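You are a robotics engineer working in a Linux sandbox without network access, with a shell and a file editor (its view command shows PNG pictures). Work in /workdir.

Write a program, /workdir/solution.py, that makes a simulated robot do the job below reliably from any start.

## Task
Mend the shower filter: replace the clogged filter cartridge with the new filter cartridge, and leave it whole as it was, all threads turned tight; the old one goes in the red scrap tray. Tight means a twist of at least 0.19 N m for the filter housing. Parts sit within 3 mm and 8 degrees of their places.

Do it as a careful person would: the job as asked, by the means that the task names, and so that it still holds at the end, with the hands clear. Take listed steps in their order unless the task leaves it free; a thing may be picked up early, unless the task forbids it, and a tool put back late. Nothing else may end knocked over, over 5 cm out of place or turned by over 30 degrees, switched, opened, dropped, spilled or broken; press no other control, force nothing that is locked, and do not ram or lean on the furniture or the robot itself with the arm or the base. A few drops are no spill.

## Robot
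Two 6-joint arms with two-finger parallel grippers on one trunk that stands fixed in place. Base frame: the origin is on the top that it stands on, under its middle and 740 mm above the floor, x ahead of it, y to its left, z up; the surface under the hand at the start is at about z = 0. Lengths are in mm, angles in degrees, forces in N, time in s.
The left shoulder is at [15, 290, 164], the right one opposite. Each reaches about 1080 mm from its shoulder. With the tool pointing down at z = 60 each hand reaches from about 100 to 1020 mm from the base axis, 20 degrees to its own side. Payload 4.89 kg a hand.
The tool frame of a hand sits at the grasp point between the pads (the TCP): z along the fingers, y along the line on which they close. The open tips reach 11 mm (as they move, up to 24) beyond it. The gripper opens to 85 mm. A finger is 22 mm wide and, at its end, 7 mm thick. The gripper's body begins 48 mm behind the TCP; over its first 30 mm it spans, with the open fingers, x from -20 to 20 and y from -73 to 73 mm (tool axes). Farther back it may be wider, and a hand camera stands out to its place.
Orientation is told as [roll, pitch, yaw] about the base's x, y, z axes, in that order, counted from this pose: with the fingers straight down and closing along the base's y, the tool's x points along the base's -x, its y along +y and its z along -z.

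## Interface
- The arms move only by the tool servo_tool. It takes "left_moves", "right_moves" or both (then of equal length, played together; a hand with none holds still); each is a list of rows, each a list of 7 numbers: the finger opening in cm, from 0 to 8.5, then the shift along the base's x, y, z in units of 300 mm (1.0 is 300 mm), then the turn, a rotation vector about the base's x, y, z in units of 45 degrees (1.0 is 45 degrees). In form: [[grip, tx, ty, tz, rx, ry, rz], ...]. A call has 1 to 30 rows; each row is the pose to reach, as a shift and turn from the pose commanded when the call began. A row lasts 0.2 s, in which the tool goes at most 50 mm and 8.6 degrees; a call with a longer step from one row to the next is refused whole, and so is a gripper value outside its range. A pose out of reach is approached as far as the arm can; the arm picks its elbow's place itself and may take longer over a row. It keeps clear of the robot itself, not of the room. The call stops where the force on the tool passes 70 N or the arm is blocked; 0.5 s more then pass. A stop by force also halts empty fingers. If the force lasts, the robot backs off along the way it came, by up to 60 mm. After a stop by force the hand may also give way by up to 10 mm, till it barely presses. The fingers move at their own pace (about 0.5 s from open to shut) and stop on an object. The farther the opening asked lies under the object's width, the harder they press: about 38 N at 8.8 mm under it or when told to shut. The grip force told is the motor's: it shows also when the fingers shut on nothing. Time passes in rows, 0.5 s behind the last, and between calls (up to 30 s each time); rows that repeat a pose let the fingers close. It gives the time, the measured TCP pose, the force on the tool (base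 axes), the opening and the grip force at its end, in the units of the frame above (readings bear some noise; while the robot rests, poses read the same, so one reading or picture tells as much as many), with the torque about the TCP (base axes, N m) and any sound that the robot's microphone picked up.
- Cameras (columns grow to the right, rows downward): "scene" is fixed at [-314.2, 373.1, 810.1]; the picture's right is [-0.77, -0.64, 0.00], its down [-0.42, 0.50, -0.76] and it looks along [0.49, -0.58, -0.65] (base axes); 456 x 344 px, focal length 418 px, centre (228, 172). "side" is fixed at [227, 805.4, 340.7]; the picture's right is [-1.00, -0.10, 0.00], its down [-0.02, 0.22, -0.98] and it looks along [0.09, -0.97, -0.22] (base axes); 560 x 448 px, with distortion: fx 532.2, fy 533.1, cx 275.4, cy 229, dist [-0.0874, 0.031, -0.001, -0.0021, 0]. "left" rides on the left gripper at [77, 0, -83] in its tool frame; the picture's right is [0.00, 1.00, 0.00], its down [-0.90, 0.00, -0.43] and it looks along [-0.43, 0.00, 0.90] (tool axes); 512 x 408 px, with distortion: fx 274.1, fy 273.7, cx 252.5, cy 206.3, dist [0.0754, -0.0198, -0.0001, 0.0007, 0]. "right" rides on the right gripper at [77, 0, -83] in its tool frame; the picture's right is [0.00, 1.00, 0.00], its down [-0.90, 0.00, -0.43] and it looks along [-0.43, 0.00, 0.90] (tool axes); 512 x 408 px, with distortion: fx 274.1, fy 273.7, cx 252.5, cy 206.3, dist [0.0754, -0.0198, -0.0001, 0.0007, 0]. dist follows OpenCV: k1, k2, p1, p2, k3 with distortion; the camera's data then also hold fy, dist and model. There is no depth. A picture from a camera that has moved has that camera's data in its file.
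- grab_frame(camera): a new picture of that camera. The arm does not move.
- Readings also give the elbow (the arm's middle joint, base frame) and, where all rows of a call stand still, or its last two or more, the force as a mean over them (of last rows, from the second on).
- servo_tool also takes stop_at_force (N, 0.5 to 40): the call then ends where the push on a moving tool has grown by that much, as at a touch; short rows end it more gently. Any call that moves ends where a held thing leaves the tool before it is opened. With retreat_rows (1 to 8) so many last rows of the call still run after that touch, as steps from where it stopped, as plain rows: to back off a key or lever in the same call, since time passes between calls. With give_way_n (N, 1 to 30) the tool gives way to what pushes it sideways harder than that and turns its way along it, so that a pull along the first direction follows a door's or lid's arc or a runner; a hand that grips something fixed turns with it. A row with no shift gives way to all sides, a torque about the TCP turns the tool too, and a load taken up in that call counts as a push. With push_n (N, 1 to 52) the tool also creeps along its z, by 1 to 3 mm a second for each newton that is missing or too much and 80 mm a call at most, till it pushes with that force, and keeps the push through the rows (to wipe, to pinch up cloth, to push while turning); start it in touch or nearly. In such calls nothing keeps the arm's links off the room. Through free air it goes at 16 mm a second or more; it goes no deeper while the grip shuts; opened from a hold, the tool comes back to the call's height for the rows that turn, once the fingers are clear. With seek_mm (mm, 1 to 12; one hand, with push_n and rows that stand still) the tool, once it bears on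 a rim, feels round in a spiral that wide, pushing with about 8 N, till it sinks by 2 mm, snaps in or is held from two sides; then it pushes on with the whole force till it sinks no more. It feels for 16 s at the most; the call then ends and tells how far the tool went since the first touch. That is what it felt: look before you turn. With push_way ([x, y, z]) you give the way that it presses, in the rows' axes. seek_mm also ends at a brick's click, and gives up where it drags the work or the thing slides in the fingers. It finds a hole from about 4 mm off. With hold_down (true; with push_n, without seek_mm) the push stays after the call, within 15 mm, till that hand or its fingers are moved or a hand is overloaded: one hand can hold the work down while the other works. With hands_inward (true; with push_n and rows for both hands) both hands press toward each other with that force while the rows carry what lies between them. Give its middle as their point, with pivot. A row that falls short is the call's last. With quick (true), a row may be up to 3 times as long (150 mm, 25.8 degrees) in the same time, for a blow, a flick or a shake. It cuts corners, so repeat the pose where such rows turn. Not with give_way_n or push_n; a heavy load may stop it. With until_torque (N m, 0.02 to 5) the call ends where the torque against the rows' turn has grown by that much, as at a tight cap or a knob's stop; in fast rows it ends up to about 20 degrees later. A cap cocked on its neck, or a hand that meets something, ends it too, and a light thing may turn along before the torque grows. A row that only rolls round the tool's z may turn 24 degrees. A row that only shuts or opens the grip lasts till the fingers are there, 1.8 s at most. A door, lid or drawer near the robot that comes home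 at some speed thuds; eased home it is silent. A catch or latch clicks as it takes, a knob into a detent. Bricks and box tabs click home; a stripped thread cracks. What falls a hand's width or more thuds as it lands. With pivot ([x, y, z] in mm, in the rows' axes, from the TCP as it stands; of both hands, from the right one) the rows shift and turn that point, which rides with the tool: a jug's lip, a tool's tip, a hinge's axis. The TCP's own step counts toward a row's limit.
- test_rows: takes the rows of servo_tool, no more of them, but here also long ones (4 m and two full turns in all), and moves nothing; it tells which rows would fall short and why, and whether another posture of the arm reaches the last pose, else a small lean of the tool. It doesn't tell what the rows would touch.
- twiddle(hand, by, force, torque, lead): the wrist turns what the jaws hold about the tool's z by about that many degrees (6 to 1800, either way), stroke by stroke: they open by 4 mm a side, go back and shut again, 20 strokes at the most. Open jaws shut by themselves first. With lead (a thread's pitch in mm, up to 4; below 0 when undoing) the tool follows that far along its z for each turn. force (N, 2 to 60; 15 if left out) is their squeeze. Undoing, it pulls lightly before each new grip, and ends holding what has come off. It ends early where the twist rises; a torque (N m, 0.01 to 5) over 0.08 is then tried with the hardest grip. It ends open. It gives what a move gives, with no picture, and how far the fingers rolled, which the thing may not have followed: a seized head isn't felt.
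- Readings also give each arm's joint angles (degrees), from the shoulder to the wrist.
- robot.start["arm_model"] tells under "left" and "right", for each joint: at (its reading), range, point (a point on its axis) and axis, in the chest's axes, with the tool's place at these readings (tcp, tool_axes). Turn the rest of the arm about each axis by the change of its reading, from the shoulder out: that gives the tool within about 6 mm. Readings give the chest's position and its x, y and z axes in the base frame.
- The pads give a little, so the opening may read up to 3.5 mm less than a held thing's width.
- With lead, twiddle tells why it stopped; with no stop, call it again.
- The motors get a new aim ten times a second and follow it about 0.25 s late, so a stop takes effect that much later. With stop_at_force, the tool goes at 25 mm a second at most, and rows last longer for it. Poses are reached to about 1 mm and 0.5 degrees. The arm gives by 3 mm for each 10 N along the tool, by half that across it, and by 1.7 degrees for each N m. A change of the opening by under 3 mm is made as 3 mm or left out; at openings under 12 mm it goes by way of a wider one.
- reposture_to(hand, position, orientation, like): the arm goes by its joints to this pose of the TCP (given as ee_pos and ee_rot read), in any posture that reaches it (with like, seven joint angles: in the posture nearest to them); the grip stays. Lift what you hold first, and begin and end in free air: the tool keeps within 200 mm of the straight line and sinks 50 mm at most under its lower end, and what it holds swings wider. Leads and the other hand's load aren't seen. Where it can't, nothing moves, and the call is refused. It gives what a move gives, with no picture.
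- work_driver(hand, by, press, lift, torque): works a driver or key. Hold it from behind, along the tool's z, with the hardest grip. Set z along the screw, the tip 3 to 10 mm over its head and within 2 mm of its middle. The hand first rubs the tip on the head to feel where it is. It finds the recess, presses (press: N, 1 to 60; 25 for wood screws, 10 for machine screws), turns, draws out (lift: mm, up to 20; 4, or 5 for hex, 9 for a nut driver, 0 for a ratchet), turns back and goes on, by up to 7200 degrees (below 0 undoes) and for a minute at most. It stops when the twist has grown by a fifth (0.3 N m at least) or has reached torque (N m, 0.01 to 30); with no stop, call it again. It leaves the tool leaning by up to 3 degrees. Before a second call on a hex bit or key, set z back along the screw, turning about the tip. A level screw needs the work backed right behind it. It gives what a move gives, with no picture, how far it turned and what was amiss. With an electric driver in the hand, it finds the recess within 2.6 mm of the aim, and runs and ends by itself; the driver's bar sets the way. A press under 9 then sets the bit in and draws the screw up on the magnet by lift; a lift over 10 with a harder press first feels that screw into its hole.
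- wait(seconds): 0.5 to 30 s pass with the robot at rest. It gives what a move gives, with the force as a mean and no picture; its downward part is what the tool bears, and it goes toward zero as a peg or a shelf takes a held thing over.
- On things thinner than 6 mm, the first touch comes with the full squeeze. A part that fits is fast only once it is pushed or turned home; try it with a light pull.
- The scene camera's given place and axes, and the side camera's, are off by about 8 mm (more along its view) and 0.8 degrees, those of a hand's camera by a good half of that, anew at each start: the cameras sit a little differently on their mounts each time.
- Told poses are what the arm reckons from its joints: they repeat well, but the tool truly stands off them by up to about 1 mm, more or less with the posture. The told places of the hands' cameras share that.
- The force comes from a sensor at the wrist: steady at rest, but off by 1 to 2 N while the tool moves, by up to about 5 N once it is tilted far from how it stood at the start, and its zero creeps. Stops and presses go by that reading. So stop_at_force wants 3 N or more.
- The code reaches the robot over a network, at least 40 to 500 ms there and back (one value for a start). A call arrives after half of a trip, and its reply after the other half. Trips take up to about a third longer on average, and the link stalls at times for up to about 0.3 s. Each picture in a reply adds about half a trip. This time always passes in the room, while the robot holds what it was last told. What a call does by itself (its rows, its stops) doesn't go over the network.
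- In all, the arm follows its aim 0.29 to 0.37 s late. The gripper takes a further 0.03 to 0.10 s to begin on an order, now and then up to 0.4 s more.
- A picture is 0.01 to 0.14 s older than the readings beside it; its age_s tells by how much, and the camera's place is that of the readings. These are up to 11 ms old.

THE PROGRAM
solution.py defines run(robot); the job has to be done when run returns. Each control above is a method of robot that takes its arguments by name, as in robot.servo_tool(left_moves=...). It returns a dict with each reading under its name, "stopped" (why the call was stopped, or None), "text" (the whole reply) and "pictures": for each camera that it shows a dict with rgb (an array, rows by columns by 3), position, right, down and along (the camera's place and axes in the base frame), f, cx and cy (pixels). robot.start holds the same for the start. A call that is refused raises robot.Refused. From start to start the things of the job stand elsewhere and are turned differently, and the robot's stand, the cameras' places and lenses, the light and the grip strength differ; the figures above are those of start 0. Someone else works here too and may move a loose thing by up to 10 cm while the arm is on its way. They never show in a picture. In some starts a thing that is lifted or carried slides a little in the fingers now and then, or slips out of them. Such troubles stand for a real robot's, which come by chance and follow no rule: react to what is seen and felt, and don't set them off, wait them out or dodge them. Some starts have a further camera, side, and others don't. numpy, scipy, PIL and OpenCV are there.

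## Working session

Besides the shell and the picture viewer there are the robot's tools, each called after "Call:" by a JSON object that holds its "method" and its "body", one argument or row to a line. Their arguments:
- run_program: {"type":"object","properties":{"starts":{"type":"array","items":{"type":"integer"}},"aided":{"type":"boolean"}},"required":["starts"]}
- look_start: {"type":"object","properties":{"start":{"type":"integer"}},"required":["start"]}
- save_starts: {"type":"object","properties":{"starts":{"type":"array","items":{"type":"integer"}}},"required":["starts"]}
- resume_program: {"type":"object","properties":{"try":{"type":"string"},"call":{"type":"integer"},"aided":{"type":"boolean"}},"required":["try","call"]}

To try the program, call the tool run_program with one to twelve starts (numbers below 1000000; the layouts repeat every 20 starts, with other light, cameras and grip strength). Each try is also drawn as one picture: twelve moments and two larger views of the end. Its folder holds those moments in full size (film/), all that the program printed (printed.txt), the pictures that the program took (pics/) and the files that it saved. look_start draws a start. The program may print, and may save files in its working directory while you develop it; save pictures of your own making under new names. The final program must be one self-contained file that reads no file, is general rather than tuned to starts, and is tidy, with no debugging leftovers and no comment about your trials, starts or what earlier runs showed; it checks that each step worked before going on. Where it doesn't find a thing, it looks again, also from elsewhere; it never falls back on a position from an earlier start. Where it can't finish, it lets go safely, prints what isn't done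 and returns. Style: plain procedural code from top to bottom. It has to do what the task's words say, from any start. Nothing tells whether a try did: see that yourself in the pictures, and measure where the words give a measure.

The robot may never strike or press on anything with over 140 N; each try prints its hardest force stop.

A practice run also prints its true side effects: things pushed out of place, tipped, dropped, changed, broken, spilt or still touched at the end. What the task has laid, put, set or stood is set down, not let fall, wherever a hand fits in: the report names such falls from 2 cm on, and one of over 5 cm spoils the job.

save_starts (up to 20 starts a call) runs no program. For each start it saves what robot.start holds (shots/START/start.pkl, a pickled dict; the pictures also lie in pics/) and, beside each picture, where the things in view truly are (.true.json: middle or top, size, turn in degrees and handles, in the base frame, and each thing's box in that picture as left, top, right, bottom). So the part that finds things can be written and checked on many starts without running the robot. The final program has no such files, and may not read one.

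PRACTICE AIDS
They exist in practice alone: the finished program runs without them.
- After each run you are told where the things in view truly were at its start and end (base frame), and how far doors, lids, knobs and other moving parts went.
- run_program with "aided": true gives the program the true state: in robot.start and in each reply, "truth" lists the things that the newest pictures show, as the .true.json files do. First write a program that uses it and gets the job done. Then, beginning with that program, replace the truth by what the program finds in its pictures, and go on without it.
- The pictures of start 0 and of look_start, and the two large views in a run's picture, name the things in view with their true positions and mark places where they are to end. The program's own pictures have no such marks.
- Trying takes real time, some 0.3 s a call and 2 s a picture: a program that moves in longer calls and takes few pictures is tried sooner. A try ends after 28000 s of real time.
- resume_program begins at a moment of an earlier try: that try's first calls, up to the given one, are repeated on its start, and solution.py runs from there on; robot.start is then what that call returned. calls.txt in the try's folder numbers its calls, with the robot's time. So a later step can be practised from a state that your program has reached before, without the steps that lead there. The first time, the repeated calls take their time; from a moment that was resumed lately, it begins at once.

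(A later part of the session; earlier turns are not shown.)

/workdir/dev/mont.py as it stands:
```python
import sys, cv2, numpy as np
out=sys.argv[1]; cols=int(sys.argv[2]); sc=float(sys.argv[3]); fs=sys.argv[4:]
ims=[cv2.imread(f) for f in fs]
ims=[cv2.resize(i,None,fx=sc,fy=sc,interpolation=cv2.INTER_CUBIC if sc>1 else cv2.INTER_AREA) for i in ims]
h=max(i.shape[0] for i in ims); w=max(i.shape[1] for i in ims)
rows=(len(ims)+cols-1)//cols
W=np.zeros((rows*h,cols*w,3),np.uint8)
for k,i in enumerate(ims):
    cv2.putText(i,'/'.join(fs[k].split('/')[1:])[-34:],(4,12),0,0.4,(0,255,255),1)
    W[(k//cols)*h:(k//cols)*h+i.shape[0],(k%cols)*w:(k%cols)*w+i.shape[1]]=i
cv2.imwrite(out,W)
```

```bash
cd /workdir; d=$(ls -d runs/* | tail -1); cat $d/printed.txt | cut -c1-900 | head -14; python3 dev/mont.py pics/m2.png 2 1.5 $d/a[0-9].png
```

```text
move left t=0.9 pos=[523.3, 201.5, 430.6] rot=[0.0, 0.0, 0.0] F=[-0.2, 0.1, -0.8] M=[0.0, -0.03, -0.02] op=85.2 gf=0.0 j=[10.1, 1.6, 0.0, 76.1, 77.6, 90.0, 10.1] stop=None
move left t=2.8 pos=[449.9, 419.3, 429.4] rot=[-0.3, -0.1, 20.0] F=[-0.3, -0.2, 0.2] M=[0.03, -0.03, -0.01] op=85.2 gf=0.0 j=[-20.2, -15.6, 0.0, 91.1, 75.6, 89.7, -0.3] stop=None
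move left t=5.2 pos=[399.7, 700.6, 429.7] rot=[0.2, 0.1, 60.1] F=[-0.1, -0.3, -0.4] M=[0.05, -0.02, 0.01] op=85.2 gf=0.1 j=[-57.1, -8.3, 0.0, 85.4, 77.0, 90.2, 2.9] stop=None
move left t=7.5 pos=[190.0, 820.1, 430.2] rot=[0.1, 0.0, 90.1] F=[0.3, 0.0, -0.1] M=[0.0, 0.05, 0.0] op=85.2 gf=0.0 j=[-90.5, -11.1, 0.0, 87.7, 76.5, 90.1, -0.4] stop=None
move right t=8.4 pos=[503.1, -248.0, 399.9] rot=[0.0, 0.0, 0.0] F=[0.0, 0.0, -0.7] M=[-0.02, 0.01, -0.01] op=85.2 gf=0.0 j=[4.8, -4.3, 0.0, 86.4, 82.1, 90.0, 4.8] stop=None
move right t=11.1 pos=[229.5, 0.1, 399.6] rot=[-0.2, -0.1, 0.0] F=[-0.1, 0.1, 0.0] M=[-0.02, 0.0, -0.01] op=85.2 gf=0.0 j=[50.9, -7.4, 0.0, 89.1, 81.7, 90.2, 50.9] stop=None
{'stopped': None, 'text': 'every row is in reach', 'every row is in reach': '', 'truth': [{'name': 'new filter cartridge', 'centre': [156.0, -261.0, 40.0], 'size': [42.0, 42.0, 80.0], 'yaw': -34.0, 'tilt': 0, 'foot_top_z': [0.0, 80.0]}, {'name': 'strainer cap', 'centre': [255.0, -30.0, 128.0], 'size': [42.0, 42.0, 13.0], 'yaw': -90.0, 'tilt': 0, 'foot_top_z': [122.0, 135.0]}, {'name': 'filter housing', 'centre': [255.0, -30.0, 110.0], 'size': [59.0, 58.0, 96.0], 'yaw': -90.0, 'tilt': 0, 'foot_top_z': [62.0, 158.0]}, {'name': 'clogged filter cartridge', 'centre': [255.0, -30.0, 90.0], 'size': [42.0, 42.0, 80.0], 'yaw': -90.0, 'tilt': 0, 'foot_top_z': [50.0, 130.0]}, {'name': 'scrap', 'top': [136.0, 223.0, 4.0], 'size': [144.0, 104.0], 'yaw': -102.0}, {'name': 'leaflet', 'centre': [519.0, 7.0, 133.0], 'size': [420.0, 193.0, 265.0], 'yaw': -102.0, 'tilt': 0, 'foot_top_z': [0.0, 265.0]}], 'p
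[300, 0, 77] 0 every row is in reach
[156, -261, 77] -90 right hand would fall short: row 2 (row 2: the arm would meet the robot's body; short by 137.0 mm and 0.0 degrees; no clear posture reaches the last pose from here; it does with the tool turned by [-11.0, -11.0, 0.0] degrees about the base axes)
[156, -261, 77] 0 right hand would fall short: row 2 (row 2: the arm would meet the robot's body; short by 76.0 mm and 0.0 degrees; no clear posture reaches the last pose from here; it does with the tool turned by [-15.0, 0.0, 0.0] degrees about the base axes)
[156, -261, 77] 90 right hand would fall short: row 2 (row 2: the arm would meet the robot's body; short by 137.0 mm and 0.0 degrees; no clear posture reaches the last pose from here; it does with the tool turned by [-11.0, -11.0, 0.0] degrees about the base axes)
[156, -261, 77] 170 right hand would fall short: row 2 (row 2: the arm would meet the robot's body; short by 50.0 mm and 0.0 degrees; no clear posture reaches the last pose from here; it does with the tool turned by [-3.0, -15.0, 0.0] degrees about the base axes)
[130, -290, 77] -90 right hand would fall short: row 2 (row 2: the arm would meet the robot's body; short by 182.0 mm and 0.0 degrees; no clear posture reaches the last pose from here; it does with the tool turned by [-30.0, 0.0, 0.0] degrees about the base axes)
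[130, -290, 77] 0 right hand would fall short: row 2 (row 2: the arm would meet the robot's body; short by 156.0 mm and 0.0 degrees; no clear posture reaches the last pose from here; it does with the tool turned by [-30.0, 0.0, 0.0] degrees about the base axes)
```

View /workdir/pics/m2.png

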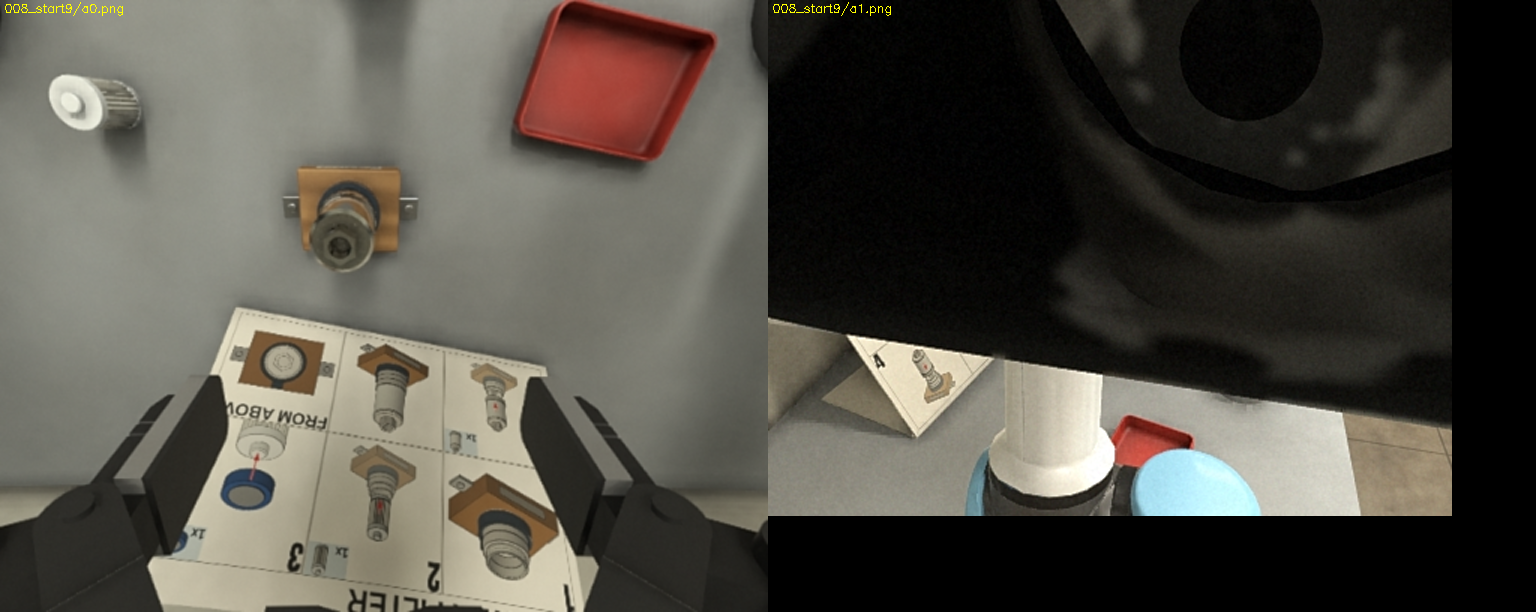

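```bash
cd /workdir; cat > dev/aided.py <<'EOF'
import numpy as np, cv2, pickle
from scipy.spatial.transform import Rotation as Rot
SIDE={'left':1,'right':-1}
S={'grip':{'left':85,'right':85},'n':0,'T':{}}
PARTS={'filter housing':'H','strainer cap':'C','clogged filter cartridge':'O','new filter cartridge':'N','red scrap tray':'T'}
def note(r):
    if 'clock' in r: S['last']=r
    for t in r.get('truth') or []: S['T'][t['name']]=t
    extra=[l for l in r['text'].split('\n') if not l.startswith(('left_','right_','chest','clock','left j','right j','stopped in row','stops so'))]
    if extra and 'clock' in r and not r.get('pictures'): print('   EXTRA',extra)
    return r
def tr(n):
    t=S['T'][n]; return f"{PARTS[n]}{t['centre']}y{t['yaw']}t{t['tilt']}"
def pos(h): return np.array(S['last'][h+'_ee_pos'],float)
def rot(h): return Rot.from_euler('xyz',S['last'][h+'_ee_rot'],degrees=True)
def yaw_now(h):
    j=S['last'][h+'_joint angles']; a=SIDE[h]*(j[6]-j[0]); y=S['last'][h+'_ee_rot'][2]
    return y+360*round((a-y)/360)
def bearing(h,p):
    d=np.array(p[:2])-[60,420*SIDE[h]]
    return np.degrees(np.arctan2(d[1],d[0])+SIDE[h]*np.arcsin(min(1,133/np.hypot(*d))))
def rows_for(h,pts,step=40,astep=8.3):
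    p0,R0=pos(h),rot(h); e=S['last'][h+'_ee_rot']
    a=np.r_[p0,e[0],e[1],yaw_now(h)]; out=[]
    for p,y in pts:
        b=np.r_[p,0,0,y]
        n=int(max(1,np.ceil(np.linalg.norm(b[:3]-a[:3])/step),np.ceil(np.linalg.norm(b[3:]-a[3:])/astep)))
        out+=[a+(b-a)*(i+1)/n for i in range(n)]; a=b
    return out
def send(robot,h,states,hold=0,test=False,**kw):
    states=states+[states[-1]]*hold
    p0,R0=pos(h),rot(h)
    while states:
        ch,states=states[:30],states[30:]
        rows=[]; prev=np.zeros(3)
        for s in ch:
            R=Rot.from_euler('xyz',s[3:],degrees=True)
            v=(R*R0.inv()).as_rotvec(degrees=True); n=np.linalg.norm(v)
            if n>1e-6:
                w=v-360*v/n
                if np.linalg.norm(w-prev)<np.linalg.norm(v-prev): v=w
            prev=v
            rows.append([S['grip'][h]/10,*map(float,(s[:3]-p0)/300),*map(float,v/45)])
        if test: return robot.test_rows(**{h+'_moves':rows})
        r=note(robot.servo_tool(**{h+'_moves':rows},**kw))
        if r['stopped']:
            if 'as much as was asked' not in r['stopped'] and 'torque grew' not in r['stopped']: print('   STOP',r['stopped'])
            break
        p0,R0=ch[-1][:3],R
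    return r
def go(robot,h,p,y=None,step=40,hold=0,**kw):
    return send(robot,h,rows_for(h,[(np.array(p,float),yaw_now(h) if y is None else y)],step),hold,**kw)
def path(robot,h,pts,step=40,hold=1):
    return send(robot,h,rows_for(h,[(np.array(p,float),y) for p,y in pts],step),hold)
def ok(robot,h,pts):
    st=rows_for(h,[(np.array(p,float),y) for p,y in pts],150,60)
    return send(robot,h,st,test=True)['text'].startswith('every row')
def jaws(robot,h,g):
    S['grip'][h]=g
    return note(robot.servo_tool(**{h+'_moves':[[g/10,0,0,0,0,0,0]]}))
def spin(robot,h,deg,dz=0,step=20,**kw):
    n=int(np.ceil(abs(deg)/step)); g=S['grip'][h]/10
    return note(robot.servo_tool(**{h+'_moves':[[g,0,0,dz*(i+1)/n/300,0,0,deg*(i+1)/n/45] for i in range(n)]},**kw))
def st(h):
    r=S['last']; return f"t={r['clock']} p={r[h+'_ee_pos']} r={r[h+'_ee_rot']} F={r[h+'_wrist_force']} Mz={r[h+'_moment'][2]} op={r[h+'_opening']} gf={r[h+'_grasp_force']}"
def snap(robot,h,tag):
    r=note(robot.grab_frame(camera=h)); p=dict(r['pictures'][h])
    p.update(truth=dict(S['T']),hand=h,tcp=pos(h),rot=S['last'][h+'_ee_rot'],opening=S['last'][h+'_opening'],tag=tag)
    S['n']+=1; pickle.dump(p,open(f"p{S['n']:02d}_{tag}.pkl",'wb'))
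def polar(h,a,r,z):
    s=SIDE[h]; t=np.radians(a)
    return np.array([60+r*np.cos(t)+133*np.sin(t),s*(420+r*np.sin(t)-133*np.cos(t)),z])
def park(robot,h):
    p=pos(h); s=SIDE[h]; a0=s*bearing(h,p); y0=yaw_now(h)
    pts=[([p[0],p[1],max(400,p[2])],y0)]
    r0=np.sqrt(np.hypot(p[0]-60,p[1]-420*s)**2-133**2)
    for t in np.linspace(0,1,13)[1:]:
        pts.append((polar(h,a0+(120-a0)*t,r0+(400-r0)*min(1,3*t),400),y0+(s*120-y0)*t))
    path(robot,h,pts,48,0)
def unpark(robot,h):
    s=SIDE[h]
    path(robot,h,[(polar(h,a,400,400),s*a) for a in np.linspace(120,-20,15)[1:]],48,0)
def spheres(p,yaw,op):
    w=op/2
    L=[(0,s*(w+4),12,11) for s in(1,-1)]+[(0,s*(w+10),-10,14) for s in(1,-1)]+[(0,s*(w/2+32),-35,18) for s in(1,-1)]+[(0,s*52,-63,22) for s in(1,-1)]+[(0,0,-95,45),(85,0,-93,32),(0,0,-160,45)]
    L=np.array(L,float); R=Rot.from_euler('z',yaw,degrees=True).as_matrix()@np.diag([-1,1,-1.])
    return p+L[:,:3]@R.T,L[:,3]
def box(X,c,half,yaw,top):
    d=Rot.from_euler('z',-yaw,degrees=True).apply(X-[c[0],c[1],0])
    q=np.c_[np.abs(d[:,:2])-half,d[:,2]-top]
    return np.linalg.norm(np.maximum(q,0),axis=1)+np.minimum(q.max(1),0)
def cyl(X,c,r,top):
    q=np.c_[np.linalg.norm(X[:,:2]-c[:2],axis=1)-r,X[:,2]-top]
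    return np.linalg.norm(np.maximum(q,0),axis=1)+np.minimum(q.max(1),0)
def dist(X,skip=()):
    T=S['T']; A=S['axis']; ds=[box(X,A,[45,70],0,26),cyl(X,np.zeros(2),70,130)]
    if 'filter' not in skip: ds.append(cyl(X,A,30,135))
    if 'tray' not in skip: ds.append(box(X,T['scrap']['top'],[75,55],T['scrap']['yaw'],30))
    for n in PARTS:
        if n in T and n not in skip and n!='red scrap tray' and np.hypot(*(np.array(T[n]['centre'][:2])-A))>20: ds.append(cyl(X,np.array(T[n]['centre']),T[n]['size'][0]/2,T[n]['foot_top_z'][1]))
    L=T['leaflet']; d=Rot.from_euler('z',-L['yaw']-90,degrees=True).apply(X-[*L['centre'][:2],0])
    ds.append(np.maximum((-97-d[:,0])*0.87+d[:,2]*0.5,np.abs(d[:,1])-210))
    return np.min(ds,0)
def yaws(h,p,op,skip):
    b=bearing(h,p); out=[]
    for y in np.arange(-165,166,15)+b:
        X,r=spheres(np.array(p,float),y,op); c=(dist(X,skip)-r).min()
        out.append((min(c,30)-0.02*abs(y-yaw_now(h)),y))
    return sorted(out,reverse=True)
def pick_yaw(robot,h,p,op,skip):
    for c,y in yaws(h,p,op,skip)[:12]:
        if ok(robot,h,[([p[0],p[1],230],y),(p,y)]): return y
def spot(robot,h,name,z):
    g=np.array([(x,y,10) for x in range(100,520,15) for y in range(-400,400,15)],float)
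    c=dist(g,[name]); rb=np.hypot(g[:,0]-60,g[:,1]-420*SIDE[h])
    sc=np.minimum(c,95)-0.1*np.linalg.norm(g[:,:2]-S['axis'],axis=1)-1000*(rb<300)
    p=g[np.argmax(sc)]; p[2]=z
    return p,pick_yaw(robot,h,p,70,[name])
GZ={'filter housing':(76,44,75),'strainer cap':(24,34,62),'clogged filter cartridge':(76,32,66),'new filter cartridge':(76,32,66)}
def where(n):
    t=S['T'][n]; return np.array([t['centre'][0],t['centre'][1],t['foot_top_z'][0]])
def held(h,n): 
    r=S['last']; return r[h+'_opening']>GZ[n][1]+3
def pick(robot,h,n,y=None):
    gz,shut,op=GZ[n]; k=PARTS[n]
    for a in range(4):
        w=where(n); p=w+[0,0,gz]
        if S['T'][n]['tilt']>20: raise RuntimeError('tipped '+tr(n))
        y=pick_yaw(robot,h,p,op,[n,'filter'] if w[2]>20 else [n])
        if y is None: return False
        S['grip'][h]=85
        c=pos(h); top=max(c[2],200)
        path(robot,h,[([c[0],c[1],top],yaw_now(h)),([p[0],p[1],top],y),([p[0],p[1],p[2]+85],y)]); snap(robot,h,'hover'+k)
        if np.linalg.norm(where(n)-w)>3: print('   MOVED at hover',w,tr(n)); continue
        S['grip'][h]=op
        go(robot,h,p+[0,0,45]); r=go(robot,h,p,step=5,stop_at_force=8,hold=1); snap(robot,h,'at'+k)
        if np.linalg.norm(where(n)-w)>3: print('   MOVED at grasp',w,tr(n)); go(robot,h,p+[0,0,85]); continue
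        jaws(robot,h,shut); print('  grip',st(h),tr(n))
        return True
def carry(robot,h,n,p,y,top):
    c=pos(h)
    go(robot,h,[c[0],c[1],c[2]+30],step=8); print('  lift',st(h),tr(n))
    r=go(robot,h,[c[0],c[1],top],step=25); print('  up  ',st(h),tr(n))
    r=path(robot,h,[([p[0],p[1],top],y),(p,y)],30); snap(robot,h,'held'+PARTS[n]); print('  over',st(h),tr(n))
    if not held(h,n): print('   LOST',tr(n))
    return held(h,n)
def lower(robot,h,n,p):
    d=where(n)[:2]-pos(h)[:2]
    if np.hypot(*d)>1.5 or S['T'][n]['tilt']>2: print('   SLID',d,tr(n))
    q=np.r_[p[:2]-d,pos(h)[2]]; go(robot,h,q)
    r=go(robot,h,[q[0],q[1],p[2]-6],step=3,stop_at_force=4); print('  down',st(h),tr(n))
    if pos(h)[2]>p[2]+2.5 and p[2]>100:
        r=note(robot.servo_tool(**{h+'_moves':[[S['grip'][h]/10,0,0,0,0,0,0]]*3},push_n=8,seek_mm=4)); print('  seek',st(h),tr(n))
def release(robot,h,n):
    jaws(robot,h,GZ[n][2]); c=pos(h); go(robot,h,c+[0,0,85],hold=1); snap(robot,h,'left'+PARTS[n]); print('  left',tr(n))
def views(robot,h):
    A=S['axis']; b=bearing(h,A)
    for y,z,d in ((-90,330,0),(0,230,25),(90,330,30),(180,230,0)) if h=='right' else ((90,330,0),(0,230,25),(-90,330,30),(-180,230,0)):
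        p=[A[0]+d*np.cos(np.radians(y)),A[1]+d*np.sin(np.radians(y)),z]
        go(robot,h,p,y,hold=1); snap(robot,h,'cal')
def run(robot):
    note(robot.start); h='right'
    H,C,O,N=list(PARTS)[:4]
    A=S['axis']=where(H)[:2]
    park(robot,'left'); c=pos(h)
    path(robot,h,[([c[0],c[1],420],0),([220,-30,420],0)],48); snap(robot,h,'survey')
    views(robot,h)
    y0=bearing(h,A)-150
    go(robot,h,[*A,200],y0); go(robot,h,[*A,138],y0,step=15,hold=1); snap(robot,h,'atH0')
    for k in range(7):
        jaws(robot,h,44); z=pos(h)[2]
        spin(robot,h,300,push_n=3,push_way=[0,0,1]); print(' undo',st(h),tr(H))
        if pos(h)[2]>z+7: break
        jaws(robot,h,70); spin(robot,h,-300,step=23)
    for n in (H,C,O):
        for a in range(3):
            print(n)
            if n!=H or a: pick(robot,h,n)
            gz=GZ[n][0]
            if n==O:
                t=np.array(S['T']['scrap']['top']); p=np.r_[t[:2],4+gz]; y=pick_yaw(robot,h,p,66,[n,'tray']); print(' tray yaw',y)
            else: p,y=spot(robot,h,n,gz)
            if carry(robot,h,n,p+[0,0,15],y,{H:230,C:175,O:200}[n]):
                lower(robot,h,n,p); release(robot,h,n); break
            jaws(robot,h,85); go(robot,h,[*pos(h)[:2],250]); snap(robot,h,'lost'); note(robot.grab_frame(camera='scene')); print(tr(n))
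        if n==H: go(robot,h,[*pos(h)[:2],230])
    for n,zb,zr in ((N,50,74),(C,122,130),(H,71,135)):
        for a in range(3):
            print(n); gz=GZ[n][0]
            if not pick(robot,h,n):
                print(' other hand'); park(robot,h); h='left'; unpark(robot,h); go(robot,h,[*A,400]); views(robot,h); pick(robot,h,n)
            y=yaw_now(h) if n!=H else bearing(h,A)+150
            y=np.clip(y,bearing(h,A)-160,bearing(h,A)+160)
            if carry(robot,h,n,np.r_[A,zr+gz+10],y,{H:230,C:175,N:200}[n]):
                lower(robot,h,n,np.r_[A,zb+gz])
                if n!=H: release(robot,h,n)
                break
            jaws(robot,h,85); go(robot,h,[*pos(h)[:2],250]); snap(robot,h,'lost'); note(robot.grab_frame(camera='scene')); print(tr(n))
        if h=='left': park(robot,h); h='right'; unpark(robot,h)
    for k in range(6):
        r=spin(robot,h,-300,push_n=4,until_torque=0.2,step=15); print(' screw',st(h),tr(H))
        if r['stopped']: break
        jaws(robot,h,70); spin(robot,h,300,step=23); go(robot,h,[*A,pos(h)[2]]); jaws(robot,h,44)
    for k in range(14):
        r=spin(robot,h,-3,step=1.5); print(' tight',st(h),tr(H))
        if r[h+'_moment'][2]>0.45: break
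    jaws(robot,h,85); go(robot,h,[*A,260],hold=1); snap(robot,h,'end')
    print('END',[tr(n) for n in (H,C,O,N)])
EOF
cp dev/aided.py solution.py
```

```text
(no output)
```

Call:
{"method": "run_program", "body": {
  "starts": [9],
  "aided": true
}}

```text
start 9: the program crashed; ended at 223 s after 131 calls; force stops 0; side effects: none; picture: runs/009_start9/film.png
truly, at the start (base frame, mm): new filter cartridge middle [156.0, -261.0, 40.0], turned -34.0 degrees; strainer cap middle [255.0, -30.0, 128.0], turned -90.0 degrees; filter housing middle [255.0, -30.0, 110.0], turned -90.0 degrees; clogged filter cartridge middle [255.0, -30.0, 90.0], turned -90.0 degrees; scrap top [136.0, 223.0, 4.0], turned -102.0 degrees; leaflet middle [519.0, 7.0, 133.0], turned -102.0 degrees
truly, at the end (base frame, mm): new filter cartridge middle [255.0, -30.0, 90.0], turned -33.0 degrees; strainer cap middle [373.0, 270.0, 6.0], turned -98.0 degrees; filter housing middle [194.0, 75.0, 29.0], turned 35.0 degrees; clogged filter cartridge middle [136.0, 223.0, 44.0], turned -73.0 degrees; scrap top [136.0, 223.0, 4.0], turned -102.0 degrees; leaflet middle [519.0, 7.0, 133.0], turned -102.0 degrees
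.02 op=55.2 gf=35.0 C[255.0, -30.0, 128.0]y-90.0t0
  over t=125.2 p=[279.6, 140.9, 39.2] r=[-0.2, 0.2, -109.0] F=[0.5, 0.9, 2.5] Mz=-0.01 op=54.5 gf=34.9 C[373.0, 270.0, 6.0]y-98.0t180
   SLID [ 93.4 129.1] C[373.0, 270.0, 6.0]y-98.0t180
  down t=127.7 p=[189.2, 15.7, 58.9] r=[3.6, 3.0, -108.5] F=[-2.5, -1.1, 9.1] Mz=-0.04 op=61.2 gf=31.0 C[373.0, 270.0, 6.0]y-98.0t180
  left C[373.0, 270.0, 6.0]y-98.0t180
clogged filter cartridge
  grip t=140.3 p=[254.6, -30.1, 125.6] r=[-0.1, 0.2, -104.2] F=[0.0, 1.0, 0.5] Mz=0.01 op=41.5 gf=29.4 O[255.0, -31.0, 90.0]y-84.0t0
 tray yaw -93.59453530903053
  lift t=141.9 p=[254.6, -30.1, 155.2] r=[0.0, 0.0, -104.2] F=[0.2, -0.3, -1.7] Mz=-0.02 op=41.5 gf=29.7 O[255.0, -31.0, 120.0]y-84.0t0
  up   t=142.9 p=[254.2, -30.3, 199.9] r=[0.0, 0.0, -104.2] F=[0.4, 0.4, -1.9] Mz=-0.03 op=41.5 gf=29.7 O[254.0, -31.0, 164.0]y-84.0t0
  over t=146.6 p=[136.5, 223.4, 95.4] r=[0.0, -0.1, -93.4] F=[0.2, 0.1, -1.5] Mz=0.01 op=41.5 gf=29.1 O[137.0, 223.0, 60.0]y-73.0t0
  down t=149.9 p=[135.8, 223.5, 79.6] r=[0.0, -0.1, -93.4] F=[0.6, 0.2, 0.0] Mz=0.0 op=41.5 gf=29.6 O[136.0, 223.0, 44.0]y-73.0t0
  left O[136.0, 223.0, 44.0]y-73.0t0
new filter cartridge
 other hand
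  grip t=194.2 p=[155.8, -261.0, 75.9] r=[-0.1, -0.3, -175.7] F=[-0.1, 0.1, 1.3] Mz=0.0 op=41.2 gf=27.5 N[156.0, -262.0, 40.0]y-33.0t0
  lift t=195.7 p=[155.5, -260.9, 106.3] r=[-0.2, 0.2, -175.7] F=[-0.3, -0.1, -1.2] Mz=-0.02 op=41.2 gf=27.8 N[156.0, -261.0, 70.0]y-33.0t1
  up   t=197.2 p=[156.5, -260.9, 199.7] r=[0.0, -0.3, -175.7] F=[-0.1, -0.5, -1.4] Mz=-0.01 op=41.2 gf=28.1 N[157.0, -261.0, 164.0]y-33.0t0
  over t=200.3 p=[255.1, -29.8, 159.8] r=[0.2, 0.0, -175.8] F=[-0.2, -0.3, -1.0] Mz=0.0 op=41.2 gf=27.5 N[256.0, -30.0, 124.0]y-33.0t0
  down t=204.7 p=[254.7, -30.3, 126.4] r=[-0.3, 0.0, -175.8] F=[0.3, -0.1, 0.1] Mz=0.0 op=41.2 gf=28.2 N[255.0, -30.0, 90.0]y-33.0t0
  left N[255.0, -30.0, 90.0]y-33.0t0
strainer cap
Traceback (most recent call last):
  File "solution.py", line 190, in run
    if not pick(robot,h,n):
           ~~~~^^^^^^^^^^^
  File "solution.py", line 128, in pick
    if S['T'][n]['tilt']>20: raise RuntimeError('tipped '+tr(n))
                             ^^^^^^^^^^^^^^^^^^^^^^^^^^^^^^^^^^^
RuntimeError: tipped C[373.0, 270.0, 6.0]y-98.0t180
```

```bash
cd /workdir; d=$(ls -d runs/* | tail -1); cat $d/printed.txt | sed 's/\.0,/,/g; s/, /,/g' | cut -c1-200 | head -70
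```

```text
 undo t=36.7 p=[255,-29.7,140.9] r=[0,-0.2,-164.4] F=[0.5,-0.4,0.3] Mz=-0.02 op=54.8 gf=33.0 H[255,-30,113.0]y-150.0t0
 undo t=46.4 p=[255,-30,143.5] r=[0,-0.3,-164.3] F=[-0.1,0,0.3] Mz=-0.01 op=55.5 gf=34.6 H[255,-30,115.0]y150.0t0
 undo t=55.7 p=[254.4,-29.9,146.2] r=[0.1,-0.2,-164.0] F=[-2.4,0.3,-2.0] Mz=-0.06 op=55.2 gf=33.2 H[255,-30,118.0]y90.0t0
 undo t=65.0 p=[255,-30,150.6] r=[0.2,-0.2,-164.4] F=[0.4,0,-1.2] Mz=-0.01 op=54.8 gf=34.2 H[255,-30,121.0]y30.0t0
 undo t=74.5 p=[254.8,-30.1,157.1] r=[0.2,-0.1,-164.4] F=[0,-0.2,-1.0] Mz=-0.01 op=55.5 gf=34.8 H[255,-30,125.0]y-31.0t0
 undo t=84.0 p=[255.5,-29.8,161.9] r=[-0.1,-0.2,-166.1] F=[1,1.8,-3.4] Mz=-1.0 op=56.0 gf=35.1 H[255,-30,119.0]y-30.0t0
 undo t=93.3 p=[255.3,-29.8,165.1] r=[0.1,-0.1,-166.2] F=[1,2.1,-0.9] Mz=-1.07 op=56.0 gf=34.8 H[255,-30,119.0]y-30.0t0
filter housing
  lift t=99.5 p=[255.1,-30.2,195.4] r=[0,0.3,-104.1] F=[0.5,-0.3,-0.9] Mz=-0.02 op=70.8 gf=0.1 H[255,-30,119.0]y-30.0t0
  up   t=100.5 p=[254.5,-30.3,230.3] r=[-0.2,-0.4,-104.1] F=[0.4,0.7,-0.5] Mz=-0.03 op=70.8 gf=0.0 H[255,-30,119.0]y-30.0t0
  over t=103.6 p=[280.8,140.2,91.0] r=[0,0.2,-109.3] F=[0.4,0.3,0.1] Mz=0.0 op=70.8 gf=0.1 H[255,-30,119.0]y-30.0t0
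   SLID [ -25.8 -170.2] H[255,-30,119.0]y-30.0t0
  down t=107.7 p=[306.6,309.7,70.3] r=[0,0.2,-109.3] F=[-0.3,-0.1,0.0] Mz=0.0 op=70.8 gf=0.1 H[255,-30,119.0]y-30.0t0
  left H[255,-30,119.0]y-30.0t0
strainer cap
  grip t=119.7 p=[254.8,-30,146.5] r=[-0.3,0.2,-104.5] F=[-1.7,1.4,1.4] Mz=0.03 op=55.2 gf=34.9 C[255,-30,128.0]y-90.0t0
  lift t=121.3 p=[255.3,-30.1,176.8] r=[0.2,0.3,-104.5] F=[-0.2,0.1,-2.4] Mz=-0.03 op=55.2 gf=35.0 C[255,-30,128.0]y-90.0t0
  up   t=122.2 p=[255.3,-30.1,175.0] r=[0,-0.4,-104.5] F=[0.2,0.7,-1.3] Mz=-0.02 op=55.2 gf=35.0 C[255,-30,128.0]y-90.0t0
  over t=125.2 p=[279.6,140.9,39.2] r=[-0.2,0.2,-109.0] F=[0.5,0.9,2.5] Mz=-0.01 op=54.5 gf=34.9 C[373,270,6.0]y-98.0t180
   SLID [ 93.4 129.1] C[373,270,6.0]y-98.0t180
  down t=127.7 p=[189.2,15.7,58.9] r=[3.6,3,-108.5] F=[-2.5,-1.1,9.1] Mz=-0.04 op=61.2 gf=31.0 C[373,270,6.0]y-98.0t180
  left C[373,270,6.0]y-98.0t180
clogged filter cartridge
  grip t=140.3 p=[254.6,-30.1,125.6] r=[-0.1,0.2,-104.2] F=[0,1,0.5] Mz=0.01 op=41.5 gf=29.4 O[255,-31,90.0]y-84.0t0
 tray yaw -93.59453530903053
  lift t=141.9 p=[254.6,-30.1,155.2] r=[0,0,-104.2] F=[0.2,-0.3,-1.7] Mz=-0.02 op=41.5 gf=29.7 O[255,-31,120.0]y-84.0t0
  up   t=142.9 p=[254.2,-30.3,199.9] r=[0,0,-104.2] F=[0.4,0.4,-1.9] Mz=-0.03 op=41.5 gf=29.7 O[254,-31,164.0]y-84.0t0
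  over t=146.6 p=[136.5,223.4,95.4] r=[0,-0.1,-93.4] F=[0.2,0.1,-1.5] Mz=0.01 op=41.5 gf=29.1 O[137,223,60.0]y-73.0t0
  down t=149.9 p=[135.8,223.5,79.6] r=[0,-0.1,-93.4] F=[0.6,0.2,0.0] Mz=0.0 op=41.5 gf=29.6 O[136,223,44.0]y-73.0t0
  left O[136,223,44.0]y-73.0t0
new filter cartridge
 other hand
  grip t=194.2 p=[155.8,-261,75.9] r=[-0.1,-0.3,-175.7] F=[-0.1,0.1,1.3] Mz=0.0 op=41.2 gf=27.5 N[156,-262,40.0]y-33.0t0
  lift t=195.7 p=[155.5,-260.9,106.3] r=[-0.2,0.2,-175.7] F=[-0.3,-0.1,-1.2] Mz=-0.02 op=41.2 gf=27.8 N[156,-261,70.0]y-33.0t1
  up   t=197.2 p=[156.5,-260.9,199.7] r=[0,-0.3,-175.7] F=[-0.1,-0.5,-1.4] Mz=-0.01 op=41.2 gf=28.1 N[157,-261,164.0]y-33.0t0
  over t=200.3 p=[255.1,-29.8,159.8] r=[0.2,0,-175.8] F=[-0.2,-0.3,-1.0] Mz=0.0 op=41.2 gf=27.5 N[256,-30,124.0]y-33.0t0
  down t=204.7 p=[254.7,-30.3,126.4] r=[-0.3,0,-175.8] F=[0.3,-0.1,0.1] Mz=0.0 op=41.2 gf=28.2 N[255,-30,90.0]y-33.0t0
  left N[255,-30,90.0]y-33.0t0
strainer cap
Traceback (most recent call last):
  File "solution.py",line 190,in run
    if not pick(robot,h,n):
           ~~~~^^^^^^^^^^^
  File "solution.py",line 128,in pick
    if S['T'][n]['tilt']>20: raise RuntimeError('tipped '+tr(n))
                             ^^^^^^^^^^^^^^^^^^^^^^^^^^^^^^^^^^^
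RuntimeError: tipped C[373,270,6.0]y-98.0t180
```

```bash
cd /workdir; python3 - <<'EOF'
s=open('dev/aided.py').read()
s=s.replace("""        spin(robot,h,300,push_n=3,push_way=[0,0,1]); print(' undo',st(h),tr(H))
        if pos(h)[2]>z+7: break
""","""        spin(robot,h,300,push_n=4,push_way=[0,0,1]); print(' undo',st(h),tr(H))
        if not go(robot,h,pos(h)+[0,0,6],step=2,stop_at_force=6)['stopped']: break
""")
s=s.replace("""    print('END'""","""    print('END'""")
open('dev/aided.py','w').write(s)
EOF
cp dev/aided.py solution.py
```

```text
(no output)
```

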